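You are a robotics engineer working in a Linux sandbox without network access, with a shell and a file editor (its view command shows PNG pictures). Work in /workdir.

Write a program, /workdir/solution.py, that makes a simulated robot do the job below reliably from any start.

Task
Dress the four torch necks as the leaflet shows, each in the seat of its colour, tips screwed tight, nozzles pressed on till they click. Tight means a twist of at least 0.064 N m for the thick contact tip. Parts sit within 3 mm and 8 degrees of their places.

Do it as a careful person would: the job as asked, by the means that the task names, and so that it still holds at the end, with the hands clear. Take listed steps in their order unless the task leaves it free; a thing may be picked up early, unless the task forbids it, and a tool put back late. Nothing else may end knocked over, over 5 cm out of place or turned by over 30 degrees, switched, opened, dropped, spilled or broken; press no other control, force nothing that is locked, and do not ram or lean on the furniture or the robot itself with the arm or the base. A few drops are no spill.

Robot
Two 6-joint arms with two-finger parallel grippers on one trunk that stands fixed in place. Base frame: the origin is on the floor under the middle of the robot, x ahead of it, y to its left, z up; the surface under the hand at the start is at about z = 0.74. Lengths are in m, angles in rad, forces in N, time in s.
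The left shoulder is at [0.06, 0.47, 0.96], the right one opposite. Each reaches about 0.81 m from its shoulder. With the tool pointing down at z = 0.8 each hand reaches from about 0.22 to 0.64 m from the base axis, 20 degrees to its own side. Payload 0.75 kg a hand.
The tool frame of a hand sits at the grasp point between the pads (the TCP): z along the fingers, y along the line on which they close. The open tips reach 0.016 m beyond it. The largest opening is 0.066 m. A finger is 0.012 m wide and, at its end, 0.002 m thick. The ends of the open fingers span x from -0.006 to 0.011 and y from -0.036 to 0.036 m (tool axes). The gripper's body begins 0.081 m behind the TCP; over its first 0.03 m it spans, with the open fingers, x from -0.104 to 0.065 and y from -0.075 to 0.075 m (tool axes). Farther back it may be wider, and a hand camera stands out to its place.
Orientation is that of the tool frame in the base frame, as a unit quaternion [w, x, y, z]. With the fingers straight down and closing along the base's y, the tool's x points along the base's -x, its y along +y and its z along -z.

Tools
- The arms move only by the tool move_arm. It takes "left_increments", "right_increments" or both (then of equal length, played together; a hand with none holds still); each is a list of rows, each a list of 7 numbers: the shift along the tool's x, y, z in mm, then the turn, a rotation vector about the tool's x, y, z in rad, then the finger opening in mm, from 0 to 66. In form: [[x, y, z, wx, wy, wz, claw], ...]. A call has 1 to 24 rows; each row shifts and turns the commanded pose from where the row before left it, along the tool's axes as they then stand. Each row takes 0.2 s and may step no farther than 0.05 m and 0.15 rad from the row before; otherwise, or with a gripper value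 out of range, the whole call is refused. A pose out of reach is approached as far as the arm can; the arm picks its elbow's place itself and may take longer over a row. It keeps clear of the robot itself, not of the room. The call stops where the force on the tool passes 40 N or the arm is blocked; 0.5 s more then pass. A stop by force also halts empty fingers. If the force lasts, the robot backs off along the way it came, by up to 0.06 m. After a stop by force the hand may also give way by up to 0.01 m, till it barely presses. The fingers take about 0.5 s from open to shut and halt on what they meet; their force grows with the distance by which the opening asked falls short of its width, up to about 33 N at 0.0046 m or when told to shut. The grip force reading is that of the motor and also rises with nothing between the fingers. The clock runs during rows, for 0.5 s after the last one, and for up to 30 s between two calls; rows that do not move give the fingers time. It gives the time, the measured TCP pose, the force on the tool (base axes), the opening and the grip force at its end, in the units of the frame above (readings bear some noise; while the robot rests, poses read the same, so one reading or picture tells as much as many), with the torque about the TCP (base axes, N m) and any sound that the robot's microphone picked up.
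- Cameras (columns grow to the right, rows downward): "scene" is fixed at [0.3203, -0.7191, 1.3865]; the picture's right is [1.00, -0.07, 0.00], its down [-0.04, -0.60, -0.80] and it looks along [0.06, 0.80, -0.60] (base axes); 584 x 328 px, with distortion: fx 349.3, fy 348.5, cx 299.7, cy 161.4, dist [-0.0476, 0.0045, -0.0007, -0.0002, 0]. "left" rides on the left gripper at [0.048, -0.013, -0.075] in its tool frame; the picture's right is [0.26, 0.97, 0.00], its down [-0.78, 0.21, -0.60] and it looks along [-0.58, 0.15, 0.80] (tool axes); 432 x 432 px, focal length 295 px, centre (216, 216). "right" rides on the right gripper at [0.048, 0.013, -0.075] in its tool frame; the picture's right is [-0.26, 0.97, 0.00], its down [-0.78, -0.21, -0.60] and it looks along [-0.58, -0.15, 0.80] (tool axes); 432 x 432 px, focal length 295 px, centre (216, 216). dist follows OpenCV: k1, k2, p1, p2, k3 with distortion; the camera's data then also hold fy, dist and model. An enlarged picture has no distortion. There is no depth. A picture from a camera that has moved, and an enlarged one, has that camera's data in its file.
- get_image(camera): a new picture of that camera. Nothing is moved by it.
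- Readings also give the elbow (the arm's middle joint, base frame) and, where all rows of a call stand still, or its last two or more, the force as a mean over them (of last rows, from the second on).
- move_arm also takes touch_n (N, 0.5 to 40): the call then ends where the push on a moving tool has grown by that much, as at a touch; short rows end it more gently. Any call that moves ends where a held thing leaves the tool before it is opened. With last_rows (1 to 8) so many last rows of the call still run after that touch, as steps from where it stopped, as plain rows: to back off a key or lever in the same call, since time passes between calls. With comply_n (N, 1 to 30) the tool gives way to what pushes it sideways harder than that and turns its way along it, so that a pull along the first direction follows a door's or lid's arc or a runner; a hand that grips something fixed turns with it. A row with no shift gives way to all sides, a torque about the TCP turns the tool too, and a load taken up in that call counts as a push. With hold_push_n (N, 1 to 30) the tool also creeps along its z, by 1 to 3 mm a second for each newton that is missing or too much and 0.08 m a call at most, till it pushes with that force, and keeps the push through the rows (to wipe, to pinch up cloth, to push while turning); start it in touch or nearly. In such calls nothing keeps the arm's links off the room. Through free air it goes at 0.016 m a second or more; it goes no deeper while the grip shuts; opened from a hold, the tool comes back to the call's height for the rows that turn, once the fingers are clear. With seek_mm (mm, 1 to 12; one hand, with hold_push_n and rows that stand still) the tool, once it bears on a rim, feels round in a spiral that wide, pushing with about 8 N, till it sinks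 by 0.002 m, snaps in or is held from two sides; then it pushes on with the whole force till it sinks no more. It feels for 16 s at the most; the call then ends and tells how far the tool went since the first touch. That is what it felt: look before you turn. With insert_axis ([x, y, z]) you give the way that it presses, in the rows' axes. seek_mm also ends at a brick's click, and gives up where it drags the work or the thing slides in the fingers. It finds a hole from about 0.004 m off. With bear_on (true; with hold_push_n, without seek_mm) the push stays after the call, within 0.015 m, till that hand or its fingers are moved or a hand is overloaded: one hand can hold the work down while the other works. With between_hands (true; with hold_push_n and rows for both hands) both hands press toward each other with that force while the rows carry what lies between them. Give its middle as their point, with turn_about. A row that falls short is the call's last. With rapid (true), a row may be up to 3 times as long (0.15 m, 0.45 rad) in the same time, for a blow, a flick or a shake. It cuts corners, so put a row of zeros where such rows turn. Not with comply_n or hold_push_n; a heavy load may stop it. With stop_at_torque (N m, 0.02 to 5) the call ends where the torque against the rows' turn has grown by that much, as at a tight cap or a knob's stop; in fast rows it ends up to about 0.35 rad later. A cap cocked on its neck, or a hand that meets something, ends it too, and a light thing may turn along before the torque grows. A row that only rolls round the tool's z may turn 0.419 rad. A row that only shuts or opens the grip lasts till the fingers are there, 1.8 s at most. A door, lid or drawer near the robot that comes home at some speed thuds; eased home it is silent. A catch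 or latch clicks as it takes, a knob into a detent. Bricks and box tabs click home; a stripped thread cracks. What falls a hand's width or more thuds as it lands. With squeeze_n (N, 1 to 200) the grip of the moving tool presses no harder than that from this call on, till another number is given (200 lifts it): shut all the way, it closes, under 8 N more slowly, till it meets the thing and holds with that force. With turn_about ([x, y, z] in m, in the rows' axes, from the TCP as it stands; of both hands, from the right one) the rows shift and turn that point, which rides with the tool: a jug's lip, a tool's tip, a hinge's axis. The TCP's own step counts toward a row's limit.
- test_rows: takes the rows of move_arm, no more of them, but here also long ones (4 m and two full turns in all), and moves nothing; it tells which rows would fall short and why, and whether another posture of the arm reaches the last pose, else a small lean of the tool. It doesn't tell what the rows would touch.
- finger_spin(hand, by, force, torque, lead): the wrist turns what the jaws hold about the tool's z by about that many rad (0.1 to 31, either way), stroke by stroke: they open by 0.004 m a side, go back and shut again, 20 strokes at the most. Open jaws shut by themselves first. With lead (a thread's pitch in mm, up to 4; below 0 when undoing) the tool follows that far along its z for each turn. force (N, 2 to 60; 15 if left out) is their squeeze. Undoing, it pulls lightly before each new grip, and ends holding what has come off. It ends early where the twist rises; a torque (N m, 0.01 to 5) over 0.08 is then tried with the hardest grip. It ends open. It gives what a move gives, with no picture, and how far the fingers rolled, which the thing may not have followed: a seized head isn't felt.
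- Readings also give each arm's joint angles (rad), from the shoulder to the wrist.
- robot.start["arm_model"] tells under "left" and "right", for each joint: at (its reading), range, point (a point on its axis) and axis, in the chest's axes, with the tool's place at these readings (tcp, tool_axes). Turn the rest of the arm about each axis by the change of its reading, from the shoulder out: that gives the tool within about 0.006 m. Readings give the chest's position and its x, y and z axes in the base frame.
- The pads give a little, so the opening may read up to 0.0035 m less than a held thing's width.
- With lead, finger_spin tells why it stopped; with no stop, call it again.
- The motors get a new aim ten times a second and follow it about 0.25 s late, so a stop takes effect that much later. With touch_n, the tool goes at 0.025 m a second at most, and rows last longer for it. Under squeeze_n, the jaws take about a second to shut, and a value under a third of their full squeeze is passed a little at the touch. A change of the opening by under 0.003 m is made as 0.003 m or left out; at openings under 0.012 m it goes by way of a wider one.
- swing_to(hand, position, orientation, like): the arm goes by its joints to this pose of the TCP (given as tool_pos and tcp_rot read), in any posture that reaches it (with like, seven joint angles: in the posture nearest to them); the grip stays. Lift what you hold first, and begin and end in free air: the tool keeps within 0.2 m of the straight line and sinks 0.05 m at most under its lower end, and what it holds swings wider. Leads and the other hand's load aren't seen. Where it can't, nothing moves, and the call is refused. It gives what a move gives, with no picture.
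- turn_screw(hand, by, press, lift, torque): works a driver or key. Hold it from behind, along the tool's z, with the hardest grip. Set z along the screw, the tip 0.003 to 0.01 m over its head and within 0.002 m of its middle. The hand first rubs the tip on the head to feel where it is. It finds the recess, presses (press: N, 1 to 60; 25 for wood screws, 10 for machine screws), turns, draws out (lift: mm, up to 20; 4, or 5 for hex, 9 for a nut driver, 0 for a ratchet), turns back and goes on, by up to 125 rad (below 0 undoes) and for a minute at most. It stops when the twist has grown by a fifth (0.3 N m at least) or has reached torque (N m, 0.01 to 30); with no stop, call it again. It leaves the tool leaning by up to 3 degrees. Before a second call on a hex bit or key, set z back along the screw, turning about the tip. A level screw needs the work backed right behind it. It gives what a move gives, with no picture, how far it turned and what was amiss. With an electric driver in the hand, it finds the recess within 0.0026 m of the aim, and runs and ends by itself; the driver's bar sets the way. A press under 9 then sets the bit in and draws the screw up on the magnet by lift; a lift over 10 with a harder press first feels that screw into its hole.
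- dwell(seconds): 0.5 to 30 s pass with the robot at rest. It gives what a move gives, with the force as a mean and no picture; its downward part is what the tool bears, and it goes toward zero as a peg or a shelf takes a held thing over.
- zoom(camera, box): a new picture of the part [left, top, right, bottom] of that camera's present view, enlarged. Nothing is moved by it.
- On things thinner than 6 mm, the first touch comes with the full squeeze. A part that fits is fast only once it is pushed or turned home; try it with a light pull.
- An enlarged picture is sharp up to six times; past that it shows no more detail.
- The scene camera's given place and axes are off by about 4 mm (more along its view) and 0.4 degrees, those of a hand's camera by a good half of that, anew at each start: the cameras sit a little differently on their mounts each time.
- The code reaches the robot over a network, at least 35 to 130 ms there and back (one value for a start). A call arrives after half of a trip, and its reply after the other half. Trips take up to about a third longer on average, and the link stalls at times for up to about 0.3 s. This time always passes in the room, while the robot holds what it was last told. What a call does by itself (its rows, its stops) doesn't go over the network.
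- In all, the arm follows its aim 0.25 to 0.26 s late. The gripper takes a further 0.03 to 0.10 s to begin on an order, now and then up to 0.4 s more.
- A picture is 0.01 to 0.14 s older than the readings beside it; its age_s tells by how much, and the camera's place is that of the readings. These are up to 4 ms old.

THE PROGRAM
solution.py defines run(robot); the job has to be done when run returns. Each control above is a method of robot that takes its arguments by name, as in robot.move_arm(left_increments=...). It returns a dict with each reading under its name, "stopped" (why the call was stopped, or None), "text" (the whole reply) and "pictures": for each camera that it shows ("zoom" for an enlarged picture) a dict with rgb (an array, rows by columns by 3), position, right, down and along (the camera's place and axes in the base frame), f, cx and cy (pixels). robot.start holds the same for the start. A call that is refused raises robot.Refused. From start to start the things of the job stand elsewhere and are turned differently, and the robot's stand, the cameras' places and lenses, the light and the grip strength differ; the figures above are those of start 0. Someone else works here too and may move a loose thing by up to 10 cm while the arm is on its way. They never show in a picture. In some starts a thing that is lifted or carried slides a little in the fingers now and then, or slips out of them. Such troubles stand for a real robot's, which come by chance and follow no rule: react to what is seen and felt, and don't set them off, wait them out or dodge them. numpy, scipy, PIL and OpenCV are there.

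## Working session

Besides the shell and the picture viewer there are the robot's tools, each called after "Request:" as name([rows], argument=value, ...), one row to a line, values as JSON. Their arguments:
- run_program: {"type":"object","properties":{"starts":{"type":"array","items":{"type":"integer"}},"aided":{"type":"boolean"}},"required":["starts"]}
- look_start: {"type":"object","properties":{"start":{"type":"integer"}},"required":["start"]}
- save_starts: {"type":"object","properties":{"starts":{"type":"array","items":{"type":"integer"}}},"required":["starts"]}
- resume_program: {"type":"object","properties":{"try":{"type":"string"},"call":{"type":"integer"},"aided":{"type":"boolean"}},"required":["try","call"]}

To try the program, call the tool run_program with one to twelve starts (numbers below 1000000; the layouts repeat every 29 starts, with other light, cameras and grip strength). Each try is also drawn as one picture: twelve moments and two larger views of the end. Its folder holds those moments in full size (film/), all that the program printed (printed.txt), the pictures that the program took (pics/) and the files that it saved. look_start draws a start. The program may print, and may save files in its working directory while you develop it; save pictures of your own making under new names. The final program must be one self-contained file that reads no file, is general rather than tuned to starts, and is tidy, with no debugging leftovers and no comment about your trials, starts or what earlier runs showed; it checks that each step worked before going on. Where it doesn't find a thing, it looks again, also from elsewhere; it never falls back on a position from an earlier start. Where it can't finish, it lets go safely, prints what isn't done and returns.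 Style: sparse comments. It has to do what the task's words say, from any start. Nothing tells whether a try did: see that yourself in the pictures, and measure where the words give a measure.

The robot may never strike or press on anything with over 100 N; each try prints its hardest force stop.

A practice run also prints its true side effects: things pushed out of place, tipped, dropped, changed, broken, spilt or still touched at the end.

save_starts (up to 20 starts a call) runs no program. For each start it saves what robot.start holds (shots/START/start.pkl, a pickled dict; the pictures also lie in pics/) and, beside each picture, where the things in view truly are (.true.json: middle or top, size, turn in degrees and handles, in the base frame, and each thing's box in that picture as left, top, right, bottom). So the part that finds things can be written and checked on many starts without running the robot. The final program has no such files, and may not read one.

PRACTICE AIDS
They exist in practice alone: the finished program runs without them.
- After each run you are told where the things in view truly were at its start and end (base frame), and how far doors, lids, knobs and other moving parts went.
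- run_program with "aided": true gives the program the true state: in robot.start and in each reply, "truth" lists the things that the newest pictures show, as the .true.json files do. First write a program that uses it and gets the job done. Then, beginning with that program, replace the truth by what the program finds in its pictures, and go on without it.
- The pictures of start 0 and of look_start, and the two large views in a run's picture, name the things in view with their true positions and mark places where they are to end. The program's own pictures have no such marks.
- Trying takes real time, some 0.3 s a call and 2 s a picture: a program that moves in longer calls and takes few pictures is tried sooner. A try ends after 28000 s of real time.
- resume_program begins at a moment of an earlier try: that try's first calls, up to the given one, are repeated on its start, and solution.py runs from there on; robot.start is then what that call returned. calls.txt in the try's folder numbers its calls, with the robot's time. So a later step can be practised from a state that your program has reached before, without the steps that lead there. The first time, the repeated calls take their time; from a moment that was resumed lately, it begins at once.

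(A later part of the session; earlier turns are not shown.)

View /workdir/v/a.jpg

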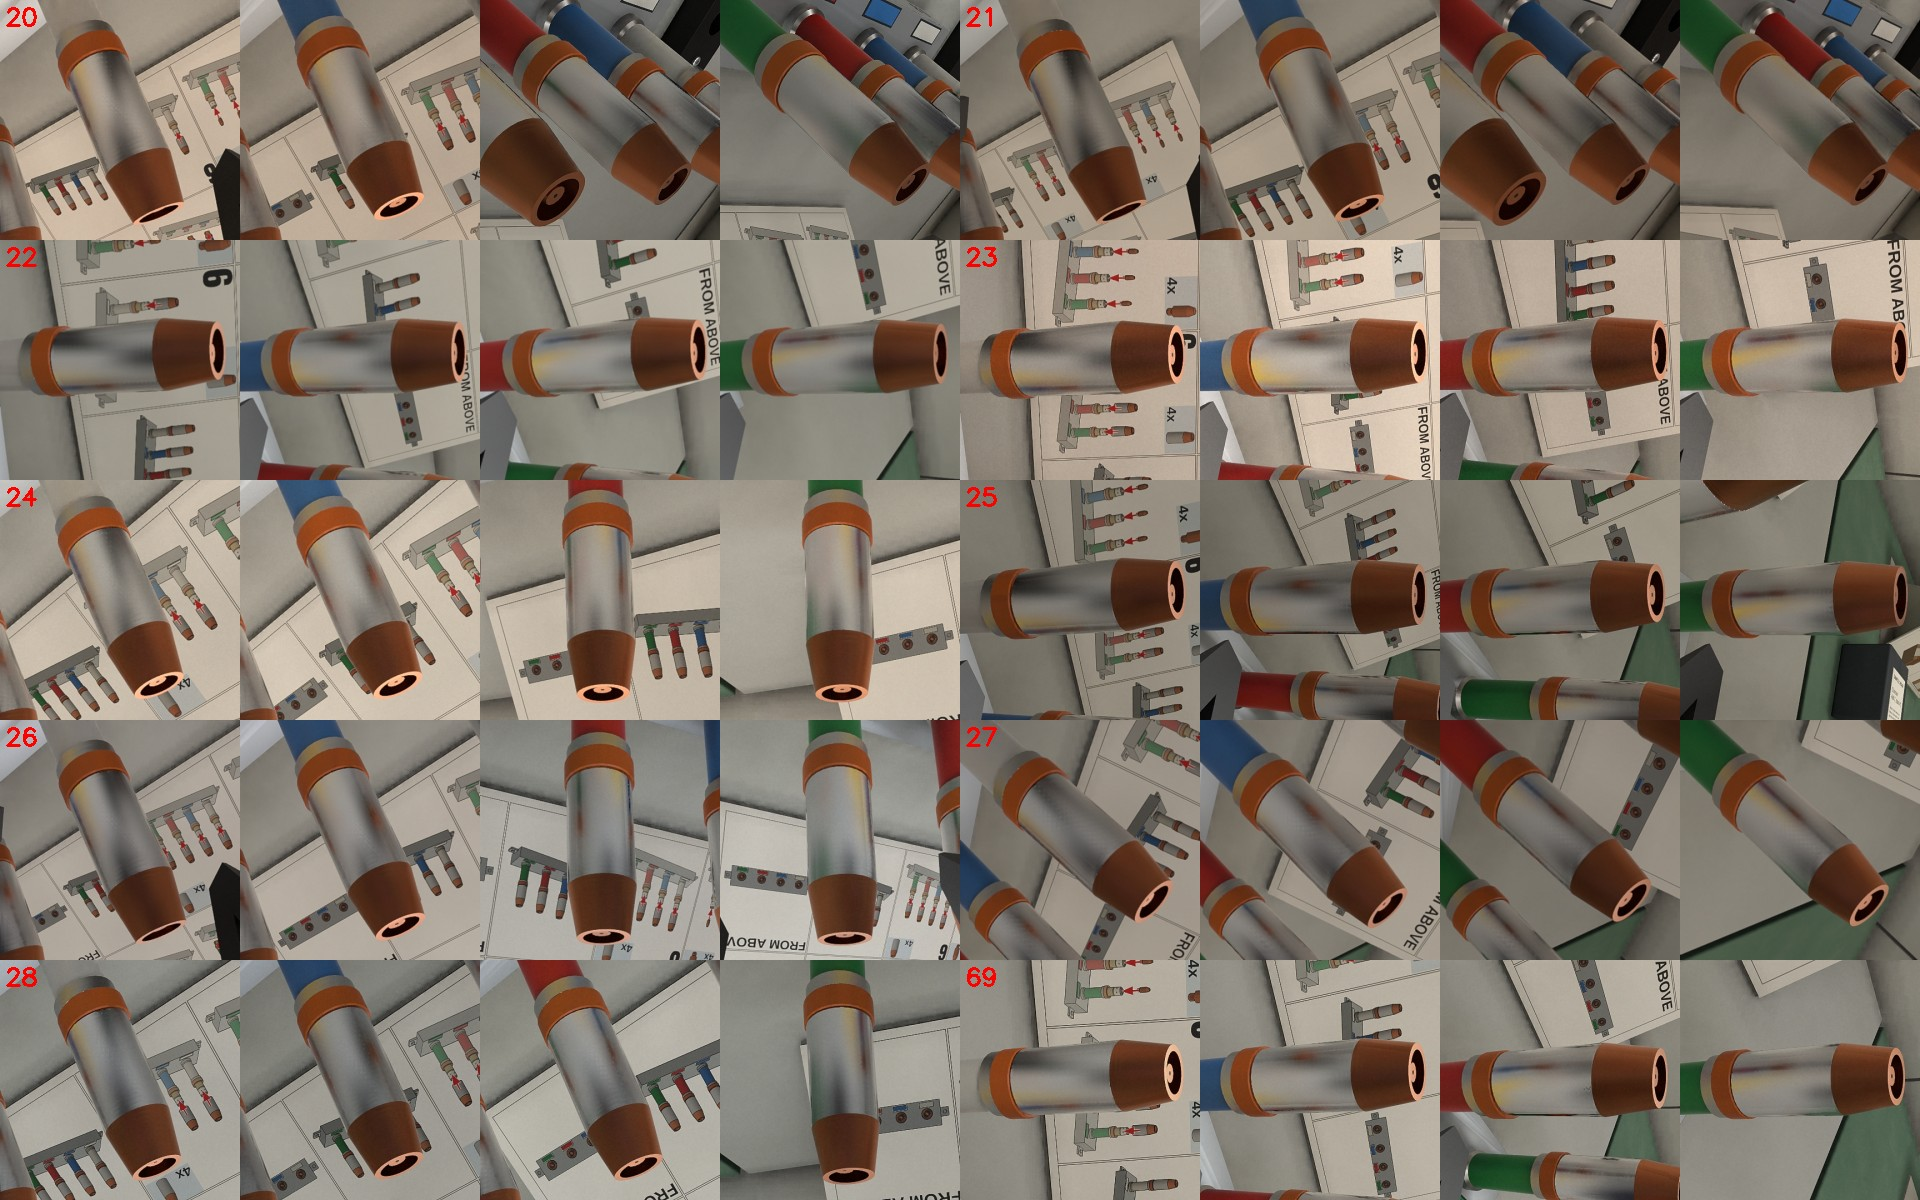

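```bash
cd /workdir && head -3 runs/057_start23/calls.txt; awk '{print $4}' runs/057_start23/calls.txt | sort | uniq -c; grep -v "move_arm$\|get_image$\|zoom$" runs/057_start23/calls.txt | head; ls runs/057_start23/pics | head -5; cat runs/057_start23/pics/$(ls runs/057_start23/pics | grep json | sed -n 30p) | head -c 800; python - <<'E'
import glob,os
for s in [21,23,25,26]:
    fs=sorted(glob.glob(f'runs/057_start{s}/pics/*.png'),key=lambda f:int(os.path.basename(f).split('_')[0]))
    print(s,' '.join(os.path.basename(f)[:-4].replace('_left','L').replace('_right','R').replace('_zoom','z').replace('_scene','S') for f in fs))
E
```

```text
1 3.6 s move_arm
2 6.6 s move_arm
3 9.6 s move_arm
    158 get_image
   1284 move_arm
     91 zoom
000_left.json
000_left.png
000_right.json
000_right.png
000_scene.json
{"position": [0.4204, 0.0022, 1.0068], "right": [-0.3245, -0.832, 0.4501], "down": [-0.9254, 0.3777, 0.031], "along": [-0.1957, -0.4065, -0.8924], "f": 295.3, "cx": 216.0, "cy": 216.0, "age_s": 0.044}21 000S 000L 000R 005L 007L 010L 012L 015L 019L 021L 024L 028L 030L 033L 035L 038L 040L 043L 045L 047L 054R 057R 059R 062R 064R 067R 069R 073R 075R 079R 082R 084R 088R 090R 093R 095R 097R 102R 105R 107R 109R 111R 115L 117L 119L 121L 125L 138L 148z 152R 165R 176z 178R 180R 182R 185R 189L 191L 194L 196L 199z 202L 213L 223z 227L 235L 236z 239L 240z 241z 256L 257z 259L 269L 270z 275L 276z 277z 287L 288z 292L 305L 306z 309L 310z 311z 322L 323z 326L 337L 338z 342L 343z 344z 356L 357z 358z 371L 372z 373z 386L 387z 388z 401L 402z 403z 405L 406z 409L 410z 411z 427L 428z 431L 438L 439z 442L 443z 444z 456L 457z 460L 472L 473z 477L 478z 479z 494L 495z 497L 509L 510z 515L 516z 517z 530L 531z 534L 543L 544z 549L 550z 551z 563L 564z 566L 579L 580z 584L 585z 586z 600L 601z 605R 615R 618R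 619z 630R 631z 634L 644L 647L 648z 662L 663z 668R 676R 680R 681z 691R 692z 695L 702L 706L 707z 718L 719z 732L 733z 735L 743L 746L 747z 759L 760z 764R 773R 776R 777z 791R 792z 794R 806R 809R 810z 825R 826z 828R 839R 842R 843z 859R 860z 862z 865z 868z 871L 881L 885L 886z 894L 895z 897L 898z 932L 933z 968L 969z 1005L 1006z 1053L 1054z 1058L 1067L 1071L 1072z 1084L 1085z 1087L 1088z 1126L 1127z 1161L 1162z 1197L 1198z 1239L 1240z 1245R 1257R 1261R 1262z 1268R 1269z 1271R 1272z 1332R 1333z 1393R 1394z 1456R 1457z 1497R 1498z 1502R 1513R 1518R 1519z 1530R 1531z 1534R 1535z 1576R 1577z 1609R 1610z 1652R 1653z 1676R 1677z 1682L 1690L 1694L 1695z 1707L 1708z 1712R 1722R 1725R 1726z 1738R 1739z 1742R 1753R 1757R 1758z 1774R 1775z 1778R 1789R 1793R 1794z 1809R 1810z 1814L 1815z 1817L 1818z 1821R 1822z 1824R 1825z
23 000S 000L 000R 005R 007R 010R 012R 014R 017R 019R 022R 025R 027R 030R 032R 035R 038R 040R 042R 045R 051L 053L 056L 058L 060L 063L 067L 070L 074L 078L 081L 085L 087L 090L 092L 096R 107R 123z 125z 128R 138R 149z 152z 154L 163L 179z 184R 196R 197z 200R 201z 202z 217R 218z 222R 232R 233z 237R 238z 239z 253R 254z 257R 270R 271z 275R 276z 277z 292R 293z 296L 308L 309z 312L 313z 314z 328L 329z 333R 347R 348z 351R 352z 353z 366R 367z 369R 379R 382R 383z 397R 398z 402L 411L 415L 416z 429L 430z 432L 440L 444L 445z 456L 457z 469L 470z 481L 482z 493L 494z 506L 507z 513L 516L 517z 528L 529z 539L 540z 542L 554L 566L 570R 582R 585R 586z 598R 599z 602R 612R 615R 616z 627R 628z 630R 642R 645R 646z 654R 655z 658R 671R 674R 675z 684R 685z 687R 698R 701R 702z 717R 718z 720z 723z 726R 734R 739R 740z 751R 752z 754R 755z 796R 797z 832R 833z 870R 871z 877R 878z 917R 918z 922R 933R 938R 939z 947R 948z 950R 951z 986R 987z 1021R 1022z 1057R 1058z 1082R 1083z 1087R 1097R 1101R 1102z 1108R 1109z 1111R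 1112z 1156R 1157z 1196R 1197z 1241R 1242z 1276R 1277z 1281L 1289L 1293L 1294z 1301L 1302z 1304L 1305z 1349L 1350z 1388L 1389z 1428L 1429z 1454L 1455z 1461R 1469R 1473R 1474z 1490R 1491z 1494R 1506R 1510R 1511z 1525R 1526z 1529L 1541L 1545L 1546z 1558L 1559z 1564R 1574R 1579R 1580z 1592R 1593z 1595R 1596z 1598R 1599z 1601R 1602z 1604R 1605z
25 000S 000L 000R 005R 007R 010R 012R 014R 017R 019R 022R 024R 027R 029R 031R 034R 036R 039R 041R 043R 046R 050L 052L 055L 057L 060L 062L 066L 069L 073L 076L 078L 082L 086L 089L 091L 098R 108R 123z 125z 128R 142R 159z 163z 166R 178R 192z 195R 206R 207z 210R 211z 212z 228R 229z 231R 243R 244z 247R 248z 249z 264R 265z 267R 281R 282z 285R 286z 287z 303R 304z 307R 316R 317z 321R 322z 323z 336R 337z 339R 347R 350R 351z 365R 366z 369R 371R 373R 375R 377R 379R 382L 384L 388R 396R 399R 400z 408R 409z 413R 421R 425R 426z 441R 442z 445L 455L 458L 459z 473L 474z 477R 487R 490R 491z 500R 501z 503R 515R 518R 519z 534R 535z 538R 547R 551R 552z 566R 567z 569R 576R 580R 581z 591R 592z 595z 598z 600R 610R 614R 615z 625R 626z 628R 629z 667R 668z 703R 704z 739R 740z 767R 768z 772R 784R 788R 789z 799R 800z 803R 804z 806R 807z 844R 845z 887R 888z 927R 928z 961R 962z 966L 978L 981L 982z 992L 993z 995L 996z 1004L 1005z 1007L 1008z 1061L 1062z 1126L 1127z 1202L 1203z 1208R 1221R 1225R 1226z 1233R 1234z 1238R 1239z 1274R 1275z 1308R 1309z 1343R 1344z 1367R 1368z 1372R 1383R 1386R 1387z 1403R 1404z 1407R 1416R 1419R 1420z 1432R 1433z 1437R 1444R 1449R 1450z 1466R 1467z 1470R 1480R 1484R 1485z 1502R 1503z 1505R 1506z 1508R 1509z 1511R 1512z 1514R 1515z
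26 000S 000L 000R 005L 007L 010L 012L 015L 019L 021L 025L 028L 030L 033L 035L 038L 040L 043L 045L 047L 056R 058R 061R 063R 065R 068R 070R 074R 076R 079R 081R 084R 086R 089R 091R 093R 095R 100L 110L 125L 129L 141L 155z 157L 159L 162L 164L 167R 170R 172R 174R 177z 181L 192L 195L 197L 199L 201L 204R 206R 209R 211R 214z 218R 224R 226R 228R 230R 232R 236L 238L 240L 242L 246z 249R 259R 268z 272L 281L 282z 286L 287z 288z 298L 299z 301L 309L 310z 314L 315z 316z 331L 332z 335L 345L 346z 351L 352z 353z 367L 368z 370L 379L 380z 384L 385z 386z 400L 401z 403L 411L 412z 417L 418z 419z 430L 431z 433L 441L 442z 445L 446z 447z 462L 463z 466R 474R 477R 478z 492R 493z 496L 505L 508L 509z 520L 521z 529L 530z 533L 543L 546L 547z 559L 560z 563L 577L 581L 582z 591L 592z 594L 603L 606L 607z 622L 623z 626R 638R 641R 642z 656R 657z 660R 667R 670R 671z 686R 687z 689R 699R 704R 705z 717R 718z 721z 724z 726z 729L 738L 742L 743z 750L 751z 753L 754z 789L 790z 823L 824z 862L 863z 868R 878R 882R 883z 893R 894z 897R 898z 951R 952z 998R 999z 1055R 1056z 1078R 1079z 1082R 1096R 1100R 1101z 1108R 1109z 1114L 1115z 1163L 1164z 1206L 1207z 1253L 1254z 1285L 1286z 1291R 1303R 1308R 1309z 1317R 1318z 1320R 1321z 1353R 1354z 1386R 1387z 1426R 1427z 1432L 1440L 1443L 1444z 1452L 1453z 1467L 1468z 1472R 1481R 1484R 1485z 1498R 1499z 1502R 1510R 1515R 1516z 1535R 1536z 1539R 1549R 1560z 1563R 1572R 1575R 1576z 1585R 1586z 1589L 1590z 1592L 1593z 1596R 1597z 1599R 1600z
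```

```bash
cd /workdir && python - <<'E'
import cv2,glob,os,numpy as np
def sheet(s,lo,hi,out,only=None,cols=6,sz=320):
    fs=sorted(glob.glob(f'runs/057_start{s}/pics/*.png'),key=lambda f:int(os.path.basename(f).split('_')[0]))
    fs=[f for f in fs if lo<=int(os.path.basename(f).split('_')[0])<=hi and (only is None or only(f))]
    ims=[]
    for f in fs:
        im=cv2.resize(cv2.imread(f),(sz,sz),interpolation=cv2.INTER_AREA); cv2.putText(im,f'{s}:'+os.path.basename(f)[:-4],(5,18),0,0.55,(0,0,255),2); ims.append(im)
    while len(ims)%cols: ims.append(np.zeros_like(ims[0]))
    cv2.imwrite(f'v/{out}.jpg',np.vstack([np.hstack(ims[i:i+cols]) for i in range(0,len(ims),cols)]),[1,88])
sheet(23,432,586,'a')
sheet(21,125,213,'b')
E
sed -n 425,560p runs/057_start23/calls.txt | awk '{printf "%s:%s:%s ", $1,$2,substr($4,1,1)}'
```

```text
425:640.5:m 426:641.7:m 427:642.8:m 428:643.8:m 429:644.8:m 430:645.8:m 431:646.8:m 432:648.6:m 433:649.6:m 434:651.2:m 435:651.3:g 436:651.4:z 437:653.2:m 438:654.2:m 439:655.2:m 440:656.2:m 441:657.2:m 442:658.2:m 443:659.2:m 444:660.9:m 445:661.9:m 446:663.4:m 447:663.5:g 448:663.6:z 449:665.3:m 450:666.3:m 451:667.4:m 452:668.4:m 453:669.4:m 454:670.4:m 455:671.4:m 456:673.0:m 457:674.0:m 458:675.4:m 459:675.5:g 460:675.6:z 461:677.2:m 462:678.4:m 463:679.8:m 464:680.8:m 465:682.2:m 466:682.3:g 467:684.0:m 468:685.2:m 469:685.3:g 470:685.4:z 471:687.2:m 472:688.2:m 473:689.2:m 474:690.2:m 475:691.2:m 476:692.3:m 477:693.3:m 478:694.7:m 479:695.7:m 480:697.1:m 481:697.2:g 482:697.3:z 483:699.0:m 484:700.0:m 485:701.3:m 486:702.3:m 487:703.7:m 488:704.9:m 489:706.1:m 490:707.7:m 491:707.8:g 492:707.9:z 493:715.0:m 494:715.1:g 495:716.4:m 496:717.8:m 497:718.8:m 498:719.8:m 499:720.8:m 500:722.0:m 501:723.0:m 502:724.1:m 503:725.9:m 504:726.9:m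 505:728.7:m 506:728.8:g 507:732.0:m 508:733.6:m 509:734.8:m 510:735.9:m 511:736.9:m 512:737.9:m 513:738.9:m 514:739.9:m 515:740.9:m 516:742.1:m 517:743.7:m 518:743.8:g 519:748.2:m 520:752.4:m 521:752.5:g 522:753.8:m 523:755.2:m 524:756.2:m 525:757.2:m 526:758.2:m 527:759.4:m 528:760.4:m 529:761.4:m 530:763.4:m 531:764.5:m 532:766.0:m 533:766.1:g 534:769.3:m 535:770.5:m 536:770.6:g 537:770.7:z 538:772.7:m 539:773.7:m 540:774.7:m 541:775.7:m 542:777.4:m 543:778.4:m 544:779.8:m 545:781.0:m 546:782.0:m 547:783.0:m 548:784.6:m 549:784.7:g 550:784.8:z 551:789.5:m 552:789.6:g 553:790.9:m 554:792.3:m 555:793.3:m 556:794.3:m 557:795.5:m 558:796.5:m 559:798.3:m 560:799.4:m 
```

View /workdir/v/a.jpg

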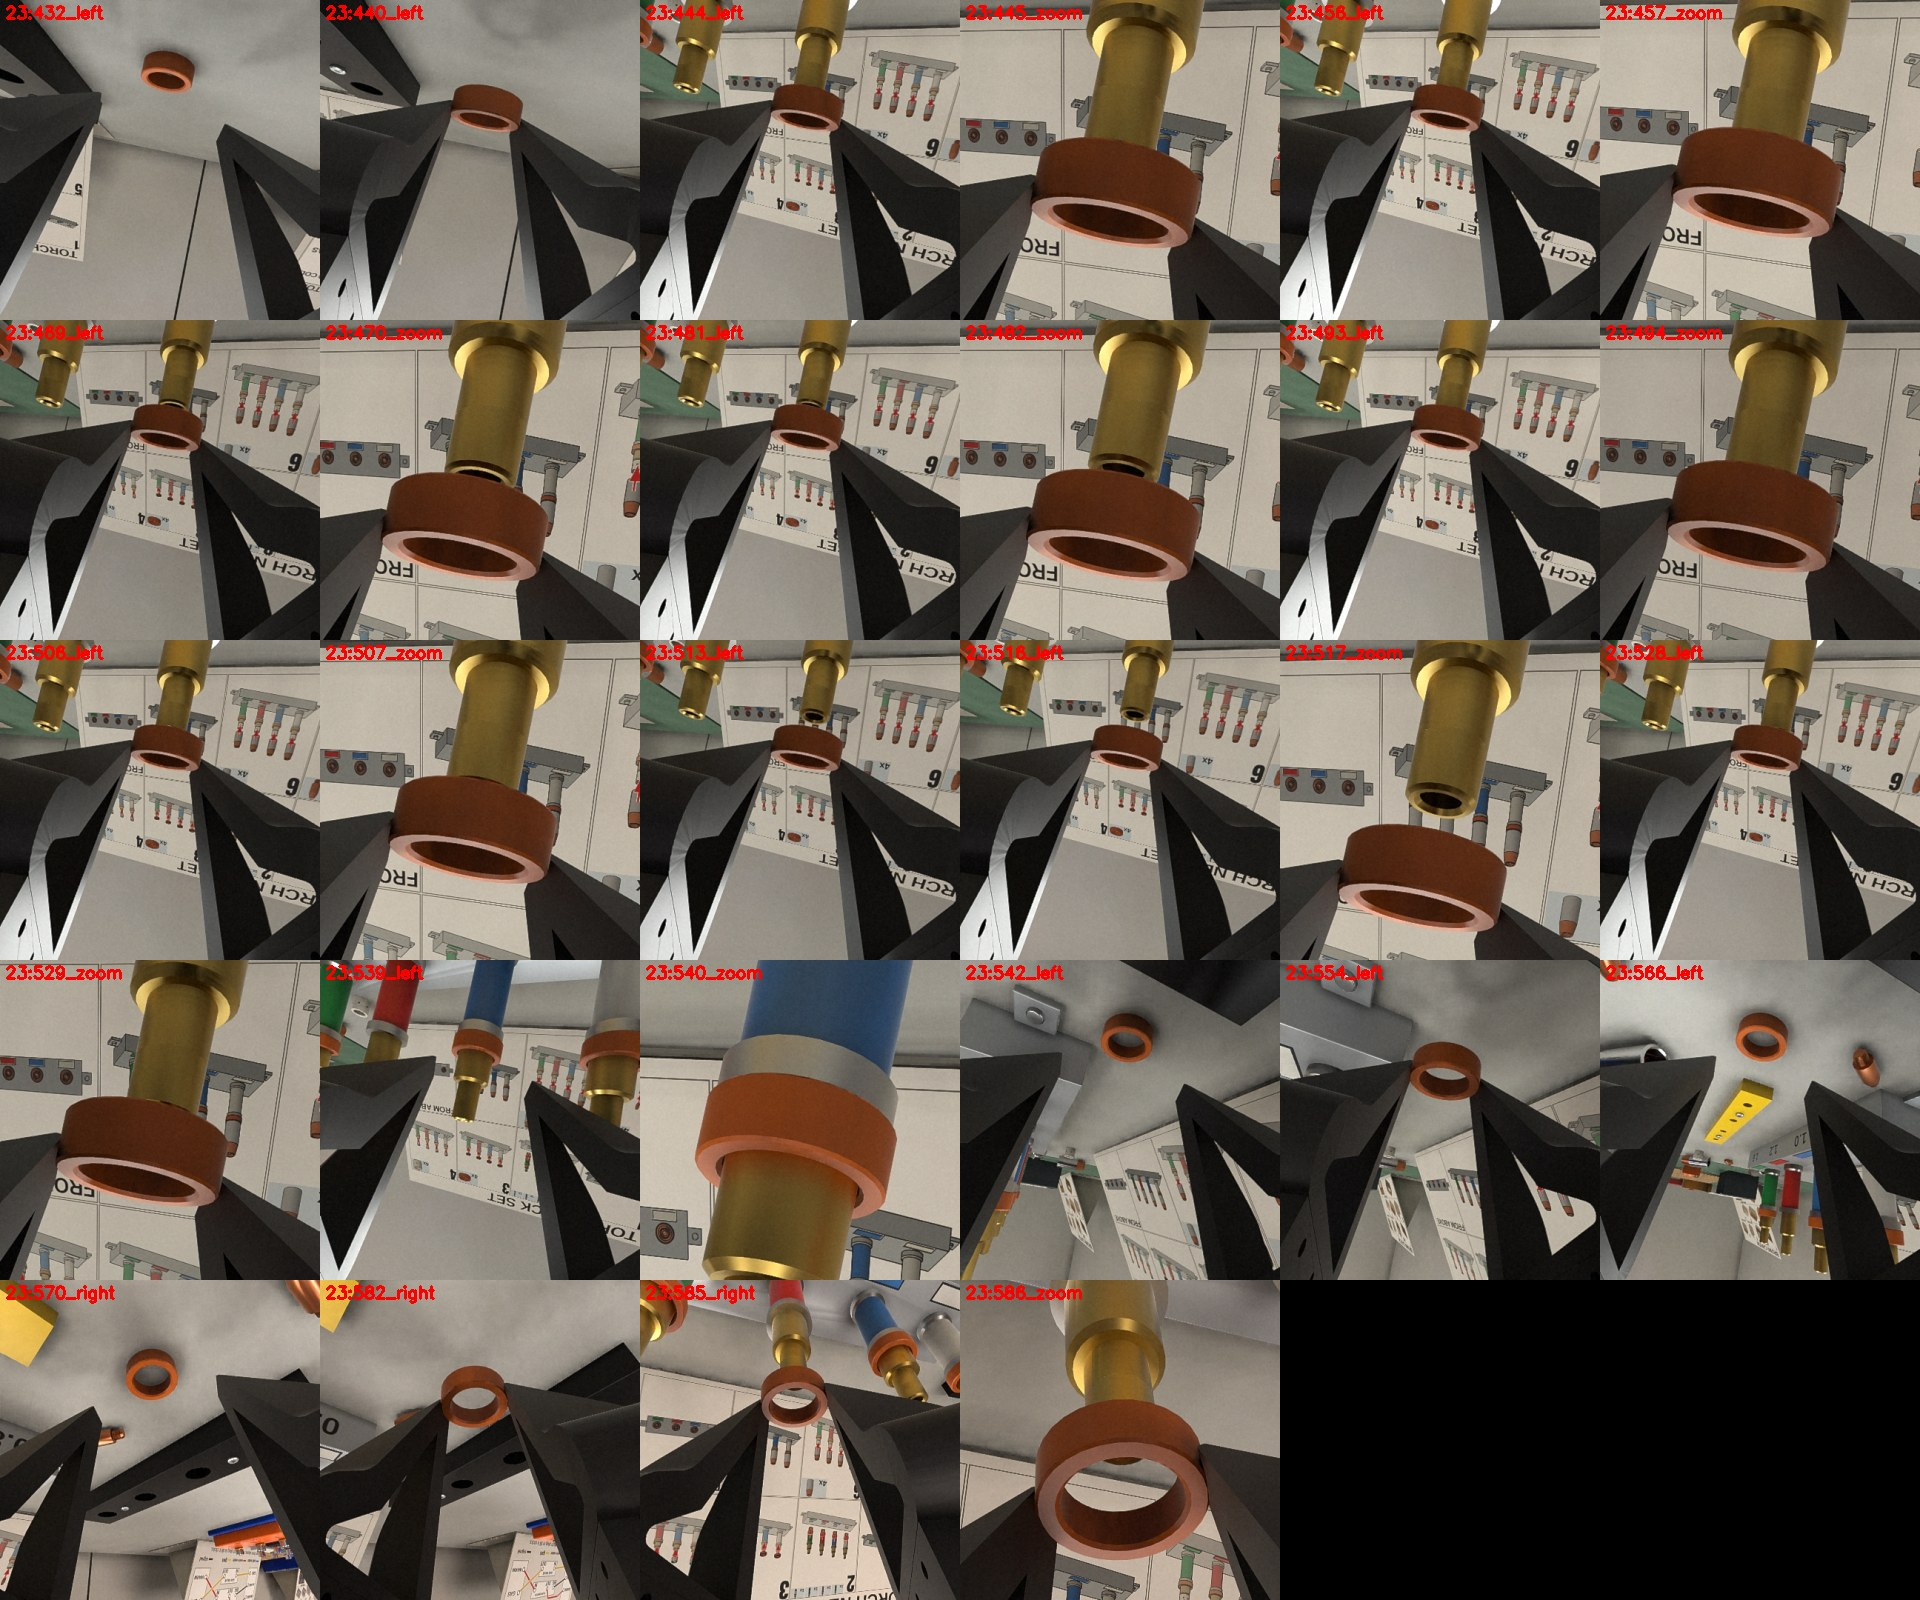

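View /workdir/v/b.jpg

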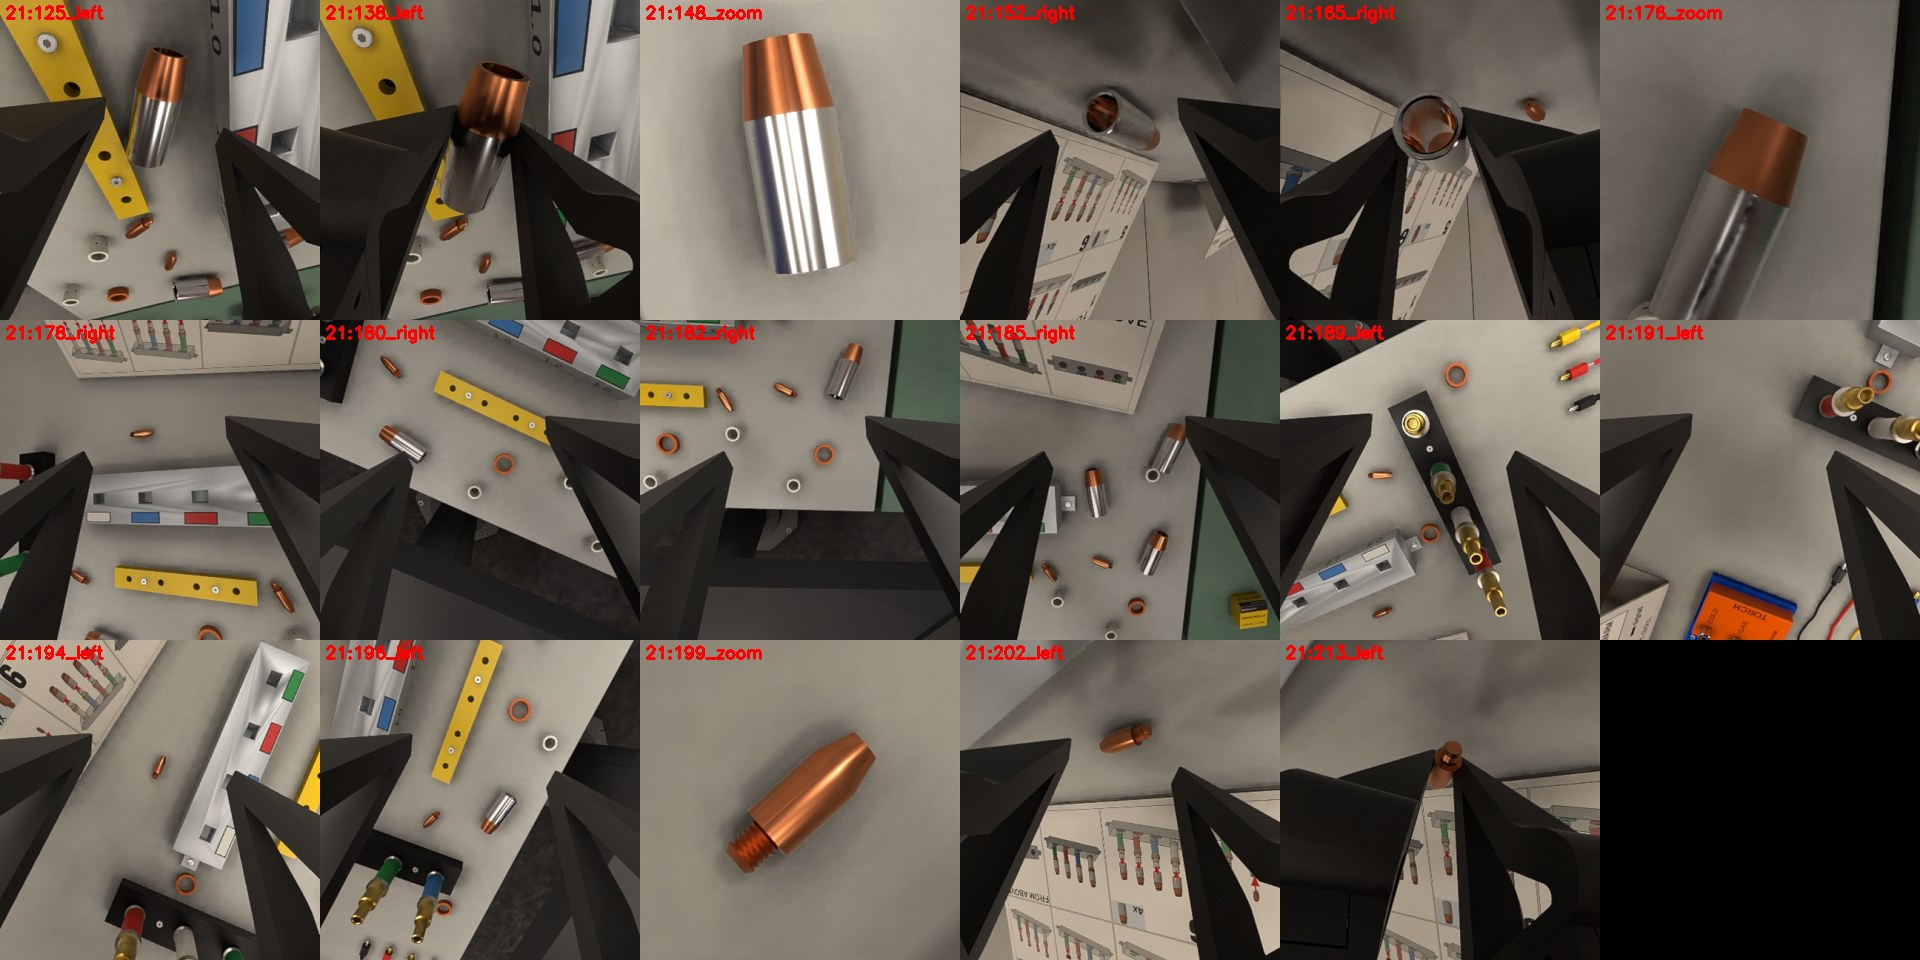

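```bash
cd /workdir && cat > sheet.py <<'E'
import cv2,glob,os,numpy as np
def sheet(parts,out,cols=6,sz=320,run='057'):
    ims=[]
    for s,lo,hi in parts:
        fs=sorted(glob.glob(f'runs/{run}_start{s}/pics/*.png'),key=lambda f:int(os.path.basename(f).split('_')[0]))
        for f in fs:
            if lo<=int(os.path.basename(f).split('_')[0])<=hi:
                im=cv2.resize(cv2.imread(f),(sz,sz),interpolation=cv2.INTER_AREA); cv2.putText(im,f'{s}:'+os.path.basename(f)[:-4],(5,18),0,0.55,(0,0,255),2); ims.append(im)
    while len(ims)%cols: ims.append(np.zeros_like(ims[0]))
    cv2.imwrite(f'v/{out}.jpg',np.vstack([np.hstack(ims[i:i+cols]) for i in range(0,len(ims),cols)]),[1,88])
E
python -c "
from sheet import sheet
sheet([(23,832,918),(25,339,400)],'a',8,240)
sheet([(26,100,164),(26,181,268),(26,1539,1576)],'b',8,240)"
awk '$1>=835 && $1<=860 {printf "%s:%s:%s ", $1,$2,substr($4,1,1)}' runs/057_start23/calls.txt; cat src/arm.py
```

```text
835:1324.5:m 836:1325.5:m 837:1330.8:m 838:1332.0:m 839:1337.4:m 840:1338.2:m 841:1339.2:m 842:1341.2:m 843:1342.2:m 844:1347.4:m 845:1348.6:m 846:1354.1:m 847:1354.9:m 848:1356.0:m 849:1357.0:m 850:1358.0:m 851:1359.8:m 852:1360.8:m 853:1366.0:m 854:1367.2:m 855:1372.7:m 856:1373.5:m 857:1373.6:g 858:1373.7:z 859:1375.9:m 860:1381.9:m 

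class Link:
    """The robot and its newest readings."""

    def __init__(self, robot):
        self.robot, self.now = robot, robot.start

    def call(self, name, **args):
        try:
            reply = getattr(self.robot, name)(**args)
        except self.robot.Refused as refusal:
            raise Setback(f"a call was refused: {refusal}") from refusal
        if "clock" in reply:
            self.now = reply
        return reply


class Arm:
    """One arm. Joint vectors are readings; poses are true ones in the world frame, by way of the calibration."""

    # Spread of the errors: joint offsets, base pose, tool pose, sag of shoulder, elbow and wrist.
    SPREAD = np.array([.02, .01, .01, .06, .03, .06, .04, .04, .004, .008, .008, .1,
                       .001, .001, .001, .003, .003, .003, .0003, .001, .001])
    SLACK = np.radians([0.28, 0.72, 0.4, 0.15, 0.15, 0.2])
    DEAD = np.radians([0.02, 0.03, 0.04, 0.12, 0.12, 0.3])
    TRUST = np.array([0.7, 0.65, 0.6, 0.4, 0.4, 0.4])
    STIFFNESS = np.array([110, 250, 220, 80, 95, 30])
    DROOP = np.radians([0, 0.7, -0.1, 0.3, 0, 0])

    def __init__(self, link, hand):
        self.link, self.hand = link, hand
        self.origin, self.errors, self.sights = np.eye(4), np.zeros(len(self.SPREAD)), []
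        self.lens = View(link.now["pictures"][hand])
        self.mount = self.given_mount = inv(self.read_pose()) @ self.lens.given
        self.claw, self.held, self.width, self.clicks = 66.0, None, 0, 0
        self.rest = ik(hand, pose(aim(0, 0), SHOULDER[hand] + (0.22, 0, 0.09)), 1)
        self.resync()

    def reading(self, name):
        return self.link.now[f"{self.hand}_{name}"]

    def read_pose(self):
        return pose(Rotation.from_quat(np.roll(self.reading("tcp_rot"), -1)).as_matrix(), self.reading("tool_pos"))

    @property
    def q(self):
        rough = np.delete(self.reading("joint angles"), 2) * SIGN[self.hand]
        q = ik(self.hand, self.read_pose(), np.copysign(1, rough[4]))
        return q if np.abs(q - rough).max() < 0.03 else rough

    @property
    def T(self):
        return self.model(self.q)

    @property
    def shoulder(self):
        return apply(self.origin, SHOULDER[self.hand] + self.errors[6:9])

    def resync(self, lead=0):
        """Infers the commanded joints from the readings and from how far each command leads its joint."""
        self.droop = self.DROOP.copy()
        self.cmd = self.q - self.droop + lead

    def base(self, x):
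        s = SHOULDER[self.hand]
        return self.origin @ nudged(pose(p=s), x[6:12]) @ pose(p=-s)

    def bend(self, q, x):
        return x[:6] + gravity_torques(self.hand, q) * (0, x[18], x[19], 0, x[20], 0)

    def model(self, q, x=None):
        x = self.errors if x is None else x
        return self.base(x) @ fk(self.hand, q + self.bend(q, x)) @ nudged(np.eye(4), x[12:18])

    def reach(self, T, flip=None):
        """The readings at which the tool is truly at T. Without flip, the wrist stays near its present posture."""
        x = self.errors
        if flip is None:
            both = [self.reach(T, f) for f in (1, -1)]
            return both[int(np.abs(both[1] - self.q).sum() < np.abs(both[0] - self.q).sum())]
        q = ik(self.hand, inv(self.base(x)) @ T @ inv(nudged(np.eye(4), x[12:18])), flip)
        return q - self.bend(q, x)

    def add_sight(self, view, information):
        """Takes in a view whose pose was fitted to the fixtures."""
        floor = np.diag([3e-4] * 3 + [1e-3] * 3) ** 2
        weight = np.linalg.cholesky(np.linalg.inv(np.linalg.inv(information + 1e-3 * np.eye(6)) + floor)).T
        self.sights.append((view.q, view.T, weight))
        self.fit_errors()

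    def fit_errors(self):
        qs, cameras, weights = map(np.array, zip(*self.sights))

        def residuals(x):
            return (weights @ offset(cameras, self.model(qs, x) @ self.mount)[..., None]).ravel() / 2.5
        self.errors = solve(residuals, self.errors, self.SPREAD * 2.5, 0, 1, 4, len(qs) < 4)[0]

    def picture(self, box=None):
        if box is None:
            view = self.lens = View(self.link.call("get_image", camera=self.hand)["pictures"][self.hand])
        else:
            view = View(self.link.call("zoom", camera=self.hand, box=box)["pictures"]["zoom"], self.lens.gain)
        view.q, view.opening, view.arm, view.T = self.q, self.reading("opening"), self, self.mount
        view.blocked = view.covered([finger_corners(view.opening, side, FINGER[:4]) for side in (-1, 1)])
        view.T = self.model(view.q) @ self.mount
        return view

    def close_up(self, X, size):
        """An enlarged picture of a patch of the given size around X."""
        lens, camera = self.lens, self.T @ self.mount
        half = np.clip(size / 2 * lens.f[0] / apply(inv(camera), X)[2], lens.w / 12, lens.w / 2 - 1)
        centre = np.clip(lens.project(X, camera), half, lens.w - half)
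        return self.picture([*map(float, centre - half), *map(float, centre + half)])

    def fit_mount(self, views, shifts):
        """Places the camera on the hand by the edges of the own fingers, starting from these shifts along each axis."""
        edges = [finger_edges(v.opening) for v in views]

        def fit(*shift):
            x = offset(self.given_mount, shifted(self.mount, np.array(shift)))
            for reach in (8, 5, 3, 2):
                mount = nudged(self.given_mount, x)
                found = [(v, E, *v.find_edges(E, reach, mount, False)) for v, E in zip(views, edges)]

                def residuals(y):
                    T = nudged(self.given_mount, y)
                    return np.concatenate([((v.project(E[i, :3], T) - uv) * n).sum(1) for v, E, i, uv, n in found])
                x, r, _ = solve(residuals, x, [0.0025] * 3 + [0.003] * 3, 0, max(0.5, reach / 3), 2)
            return np.sum(np.abs(r) < 0.6) / sum(map(len, edges)), nudged(self.given_mount, x)
        share, self.mount = max(map(fit, *combinations(shifts, shifts, shifts)), key=lambda f: f[0])
        return share

    @property
    def slipped(self):
        return self.held is not None and self.reading("opening") < self.width - 0.003

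    def send(self, path, **options):
        """Plays a list of commanded joint vectors."""
        while path:
            # No call ends near the straight wrist, from where the arm might go on in its other posture.
            n = len(path) if len(path) <= 24 else max(range(24, 12, -1), key=lambda n: min(abs(path[n - 1][4]), 0.25))
            poses = fk(self.hand, [self.cmd] + path[:n])
            steps = inv(poses[:-1]) @ poses[1:]
            rows = np.column_stack([1e3 * steps[:, :3, 3], rotvec(steps[:, :3, :3]), np.full(n, self.claw)])
            reply = self.link.call("move_arm", **{f"{self.hand}_increments": rows.tolist()}, **options)
            sounds = [line for line in reply["text"].splitlines() if line.startswith("heard")]
            self.clicks += any("snap" in sound or "click" in sound for sound in sounds)
            self.cmd, path = path[n - 1], path[n:]
            if reply["stopped"]:
                self.cmd, self.droop = self.q, self.DROOP.copy()
                if "seek_mm" not in options:
                    raise Setback(reply["stopped"])
            elif "out of reach" in reply["text"]:
                self.resync()
                path = []
            if self.slipped:
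                raise Setback(f"the {self.held} has slipped")

    def follow(self, targets, step=0.045, force=None, point=(0, 0, 0)):
        """Leads the joints through these readings, with their friction allowed for.

        In touch with something, force is what a point of the tool is to exert at the end.
        """
        if np.isnan(targets).any():
            raise Setback("out of reach")
        path, last, start = [], self.cmd, self.q
        at = start
        for q in targets:
            move = np.where(np.abs(q - at) > self.DEAD, q - at, 0)
            lead = self.SLACK * np.sign(move)
            taut, at = at - self.droop + lead, at + move
            goals = [taut + move]
            if force is not None:
                goals[0] += (force @ self.base(self.errors)[:3, :3]) @ jacobian(self.hand, at, point) / self.STIFFNESS
            elif np.abs(taut - last).max() > 0.003 and np.abs(move).max() > 0.01:
                goals.insert(0, taut)
            for goal in goals:
                path += list(between(self.hand, last, goal, step, 0.14))
                last = goal
        self.send(path + [last])
        if force is None:
            missed = np.linalg.norm(offset(self.T, self.model(at))[:3])
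            if missed > 0.002 and np.linalg.norm(self.reading("ft_force")) > 22:
                self.follow([self.q], force=np.zeros(3))
                raise Setback("the hand has met something")
            seen = self.cmd - self.q + self.droop
            slid = (self.q - start) * np.sign(lead) > self.DEAD
            held = np.clip(seen, -self.SLACK, self.SLACK) - seen
            if np.abs(np.diff([start] + list(targets), axis=0)).sum(0).max() > 0.3:
                self.resync(lead)
            else:
                self.droop += np.where(slid, self.TRUST * (lead - seen), held)

    def glide(self, T, step=0.02, **options):
        """Moves the tool to T along a straight line."""
        A, targets = self.T, [self.q]
        d = offset(A, T)
        n = int(max(np.linalg.norm(d[:3]) / step, np.linalg.norm(d[3:]) / 0.12)) + 1
        for i in range(1, n + 1):
            both = [self.reach(nudged(A, d * i / n), flip) for flip in (1, -1)]
            targets.append(min(both, key=lambda q: np.abs(q - targets[-1]).sum()))
        self.follow(targets[1:], 1.5 * step, **options)

    def rates(self, point):
        return self.base(self.errors)[:3, :3] @ jacobian(self.hand, self.q, point)

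    def home_in(self, point, goal, within, weights=np.eye(3), tries=6):
        """Brings a point of the tool to goal, with as few joints moved as will do."""
        for _ in range(tries):
            e, J = weights @ (goal - apply(self.T, point)), weights @ self.rates(point)
            if np.linalg.norm(e) < within:
                break
            moves = [np.linalg.pinv(J * (*use, 0, 0, 0), 0.02) @ e for use in np.ndindex(2, 2, 2)][1:]
            self.follow([self.q + min(moves, key=lambda m: ((J @ m - e) ** 2).sum() + (np.abs(m) > 1e-9).sum() * 1e-7)])

    def sink(self, point, mouth, depth):
        """Lowers a point of the tool through mouth by the shoulder alone, so that no other joint can add an error."""
        rate = self.rates(point)[:, 1]
        way = rate / -rate[2]
        self.home_in(point, mouth - 0.004 * way, 0.0004, np.eye(3) + np.outer(way + 0.3 * EZ, EZ))
        for extra in (0, 0.002):
            left = apply(self.T, point)[2] - mouth[2] + depth
            if left > 0.001:
                self.follow([self.q + (left + extra) / -rate[2] * np.eye(6)[1]], 0.006, np.zeros(3))

    def seek(self):
        """Feels round for the hole under what is held, and pushes into it."""
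        self.send([self.cmd] * 2, hold_push_n=8, seek_mm=3, insert_axis=(-self.T[2, :3]).tolist())
        load = self.reading("ft_force") @ jacobian(self.hand, self.q, (0, 0, 0))
        self.resync(-load / self.STIFFNESS * (1, 1, 0, 0, 0, 0))

    def grip(self, opening, squeeze=200):
        self.claw = float(np.clip(1e3 * opening, 0, 66))
        self.send([self.cmd] * 2, squeeze_n=squeeze)
        return self.reading("opening")

    def clamp(self):
        """Shuts the fingers gently, so that the hand can give way, and then with all their force."""
        self.grip(0, 12)
        return self.grip(0)


def between(hand, a, b, step, angle):
    """Joint vectors from a to b whose tool poses are at most a step and an angle apart."""
    n = 1
    while True:
        path = np.linspace(a, b, n + 1)
        poses = fk(hand, path)
        d = offset(poses[:-1], poses[1:])
        over = max(np.linalg.norm(d[:, :3], axis=1).max() / step, np.linalg.norm(d[:, 3:], axis=1).max() / angle,
                   np.abs(path[1] - path[0]).max() / (1.5 * angle))
        if over <= 1:
            return path[1:]
        n = max(n + 1, int(n * over))
```

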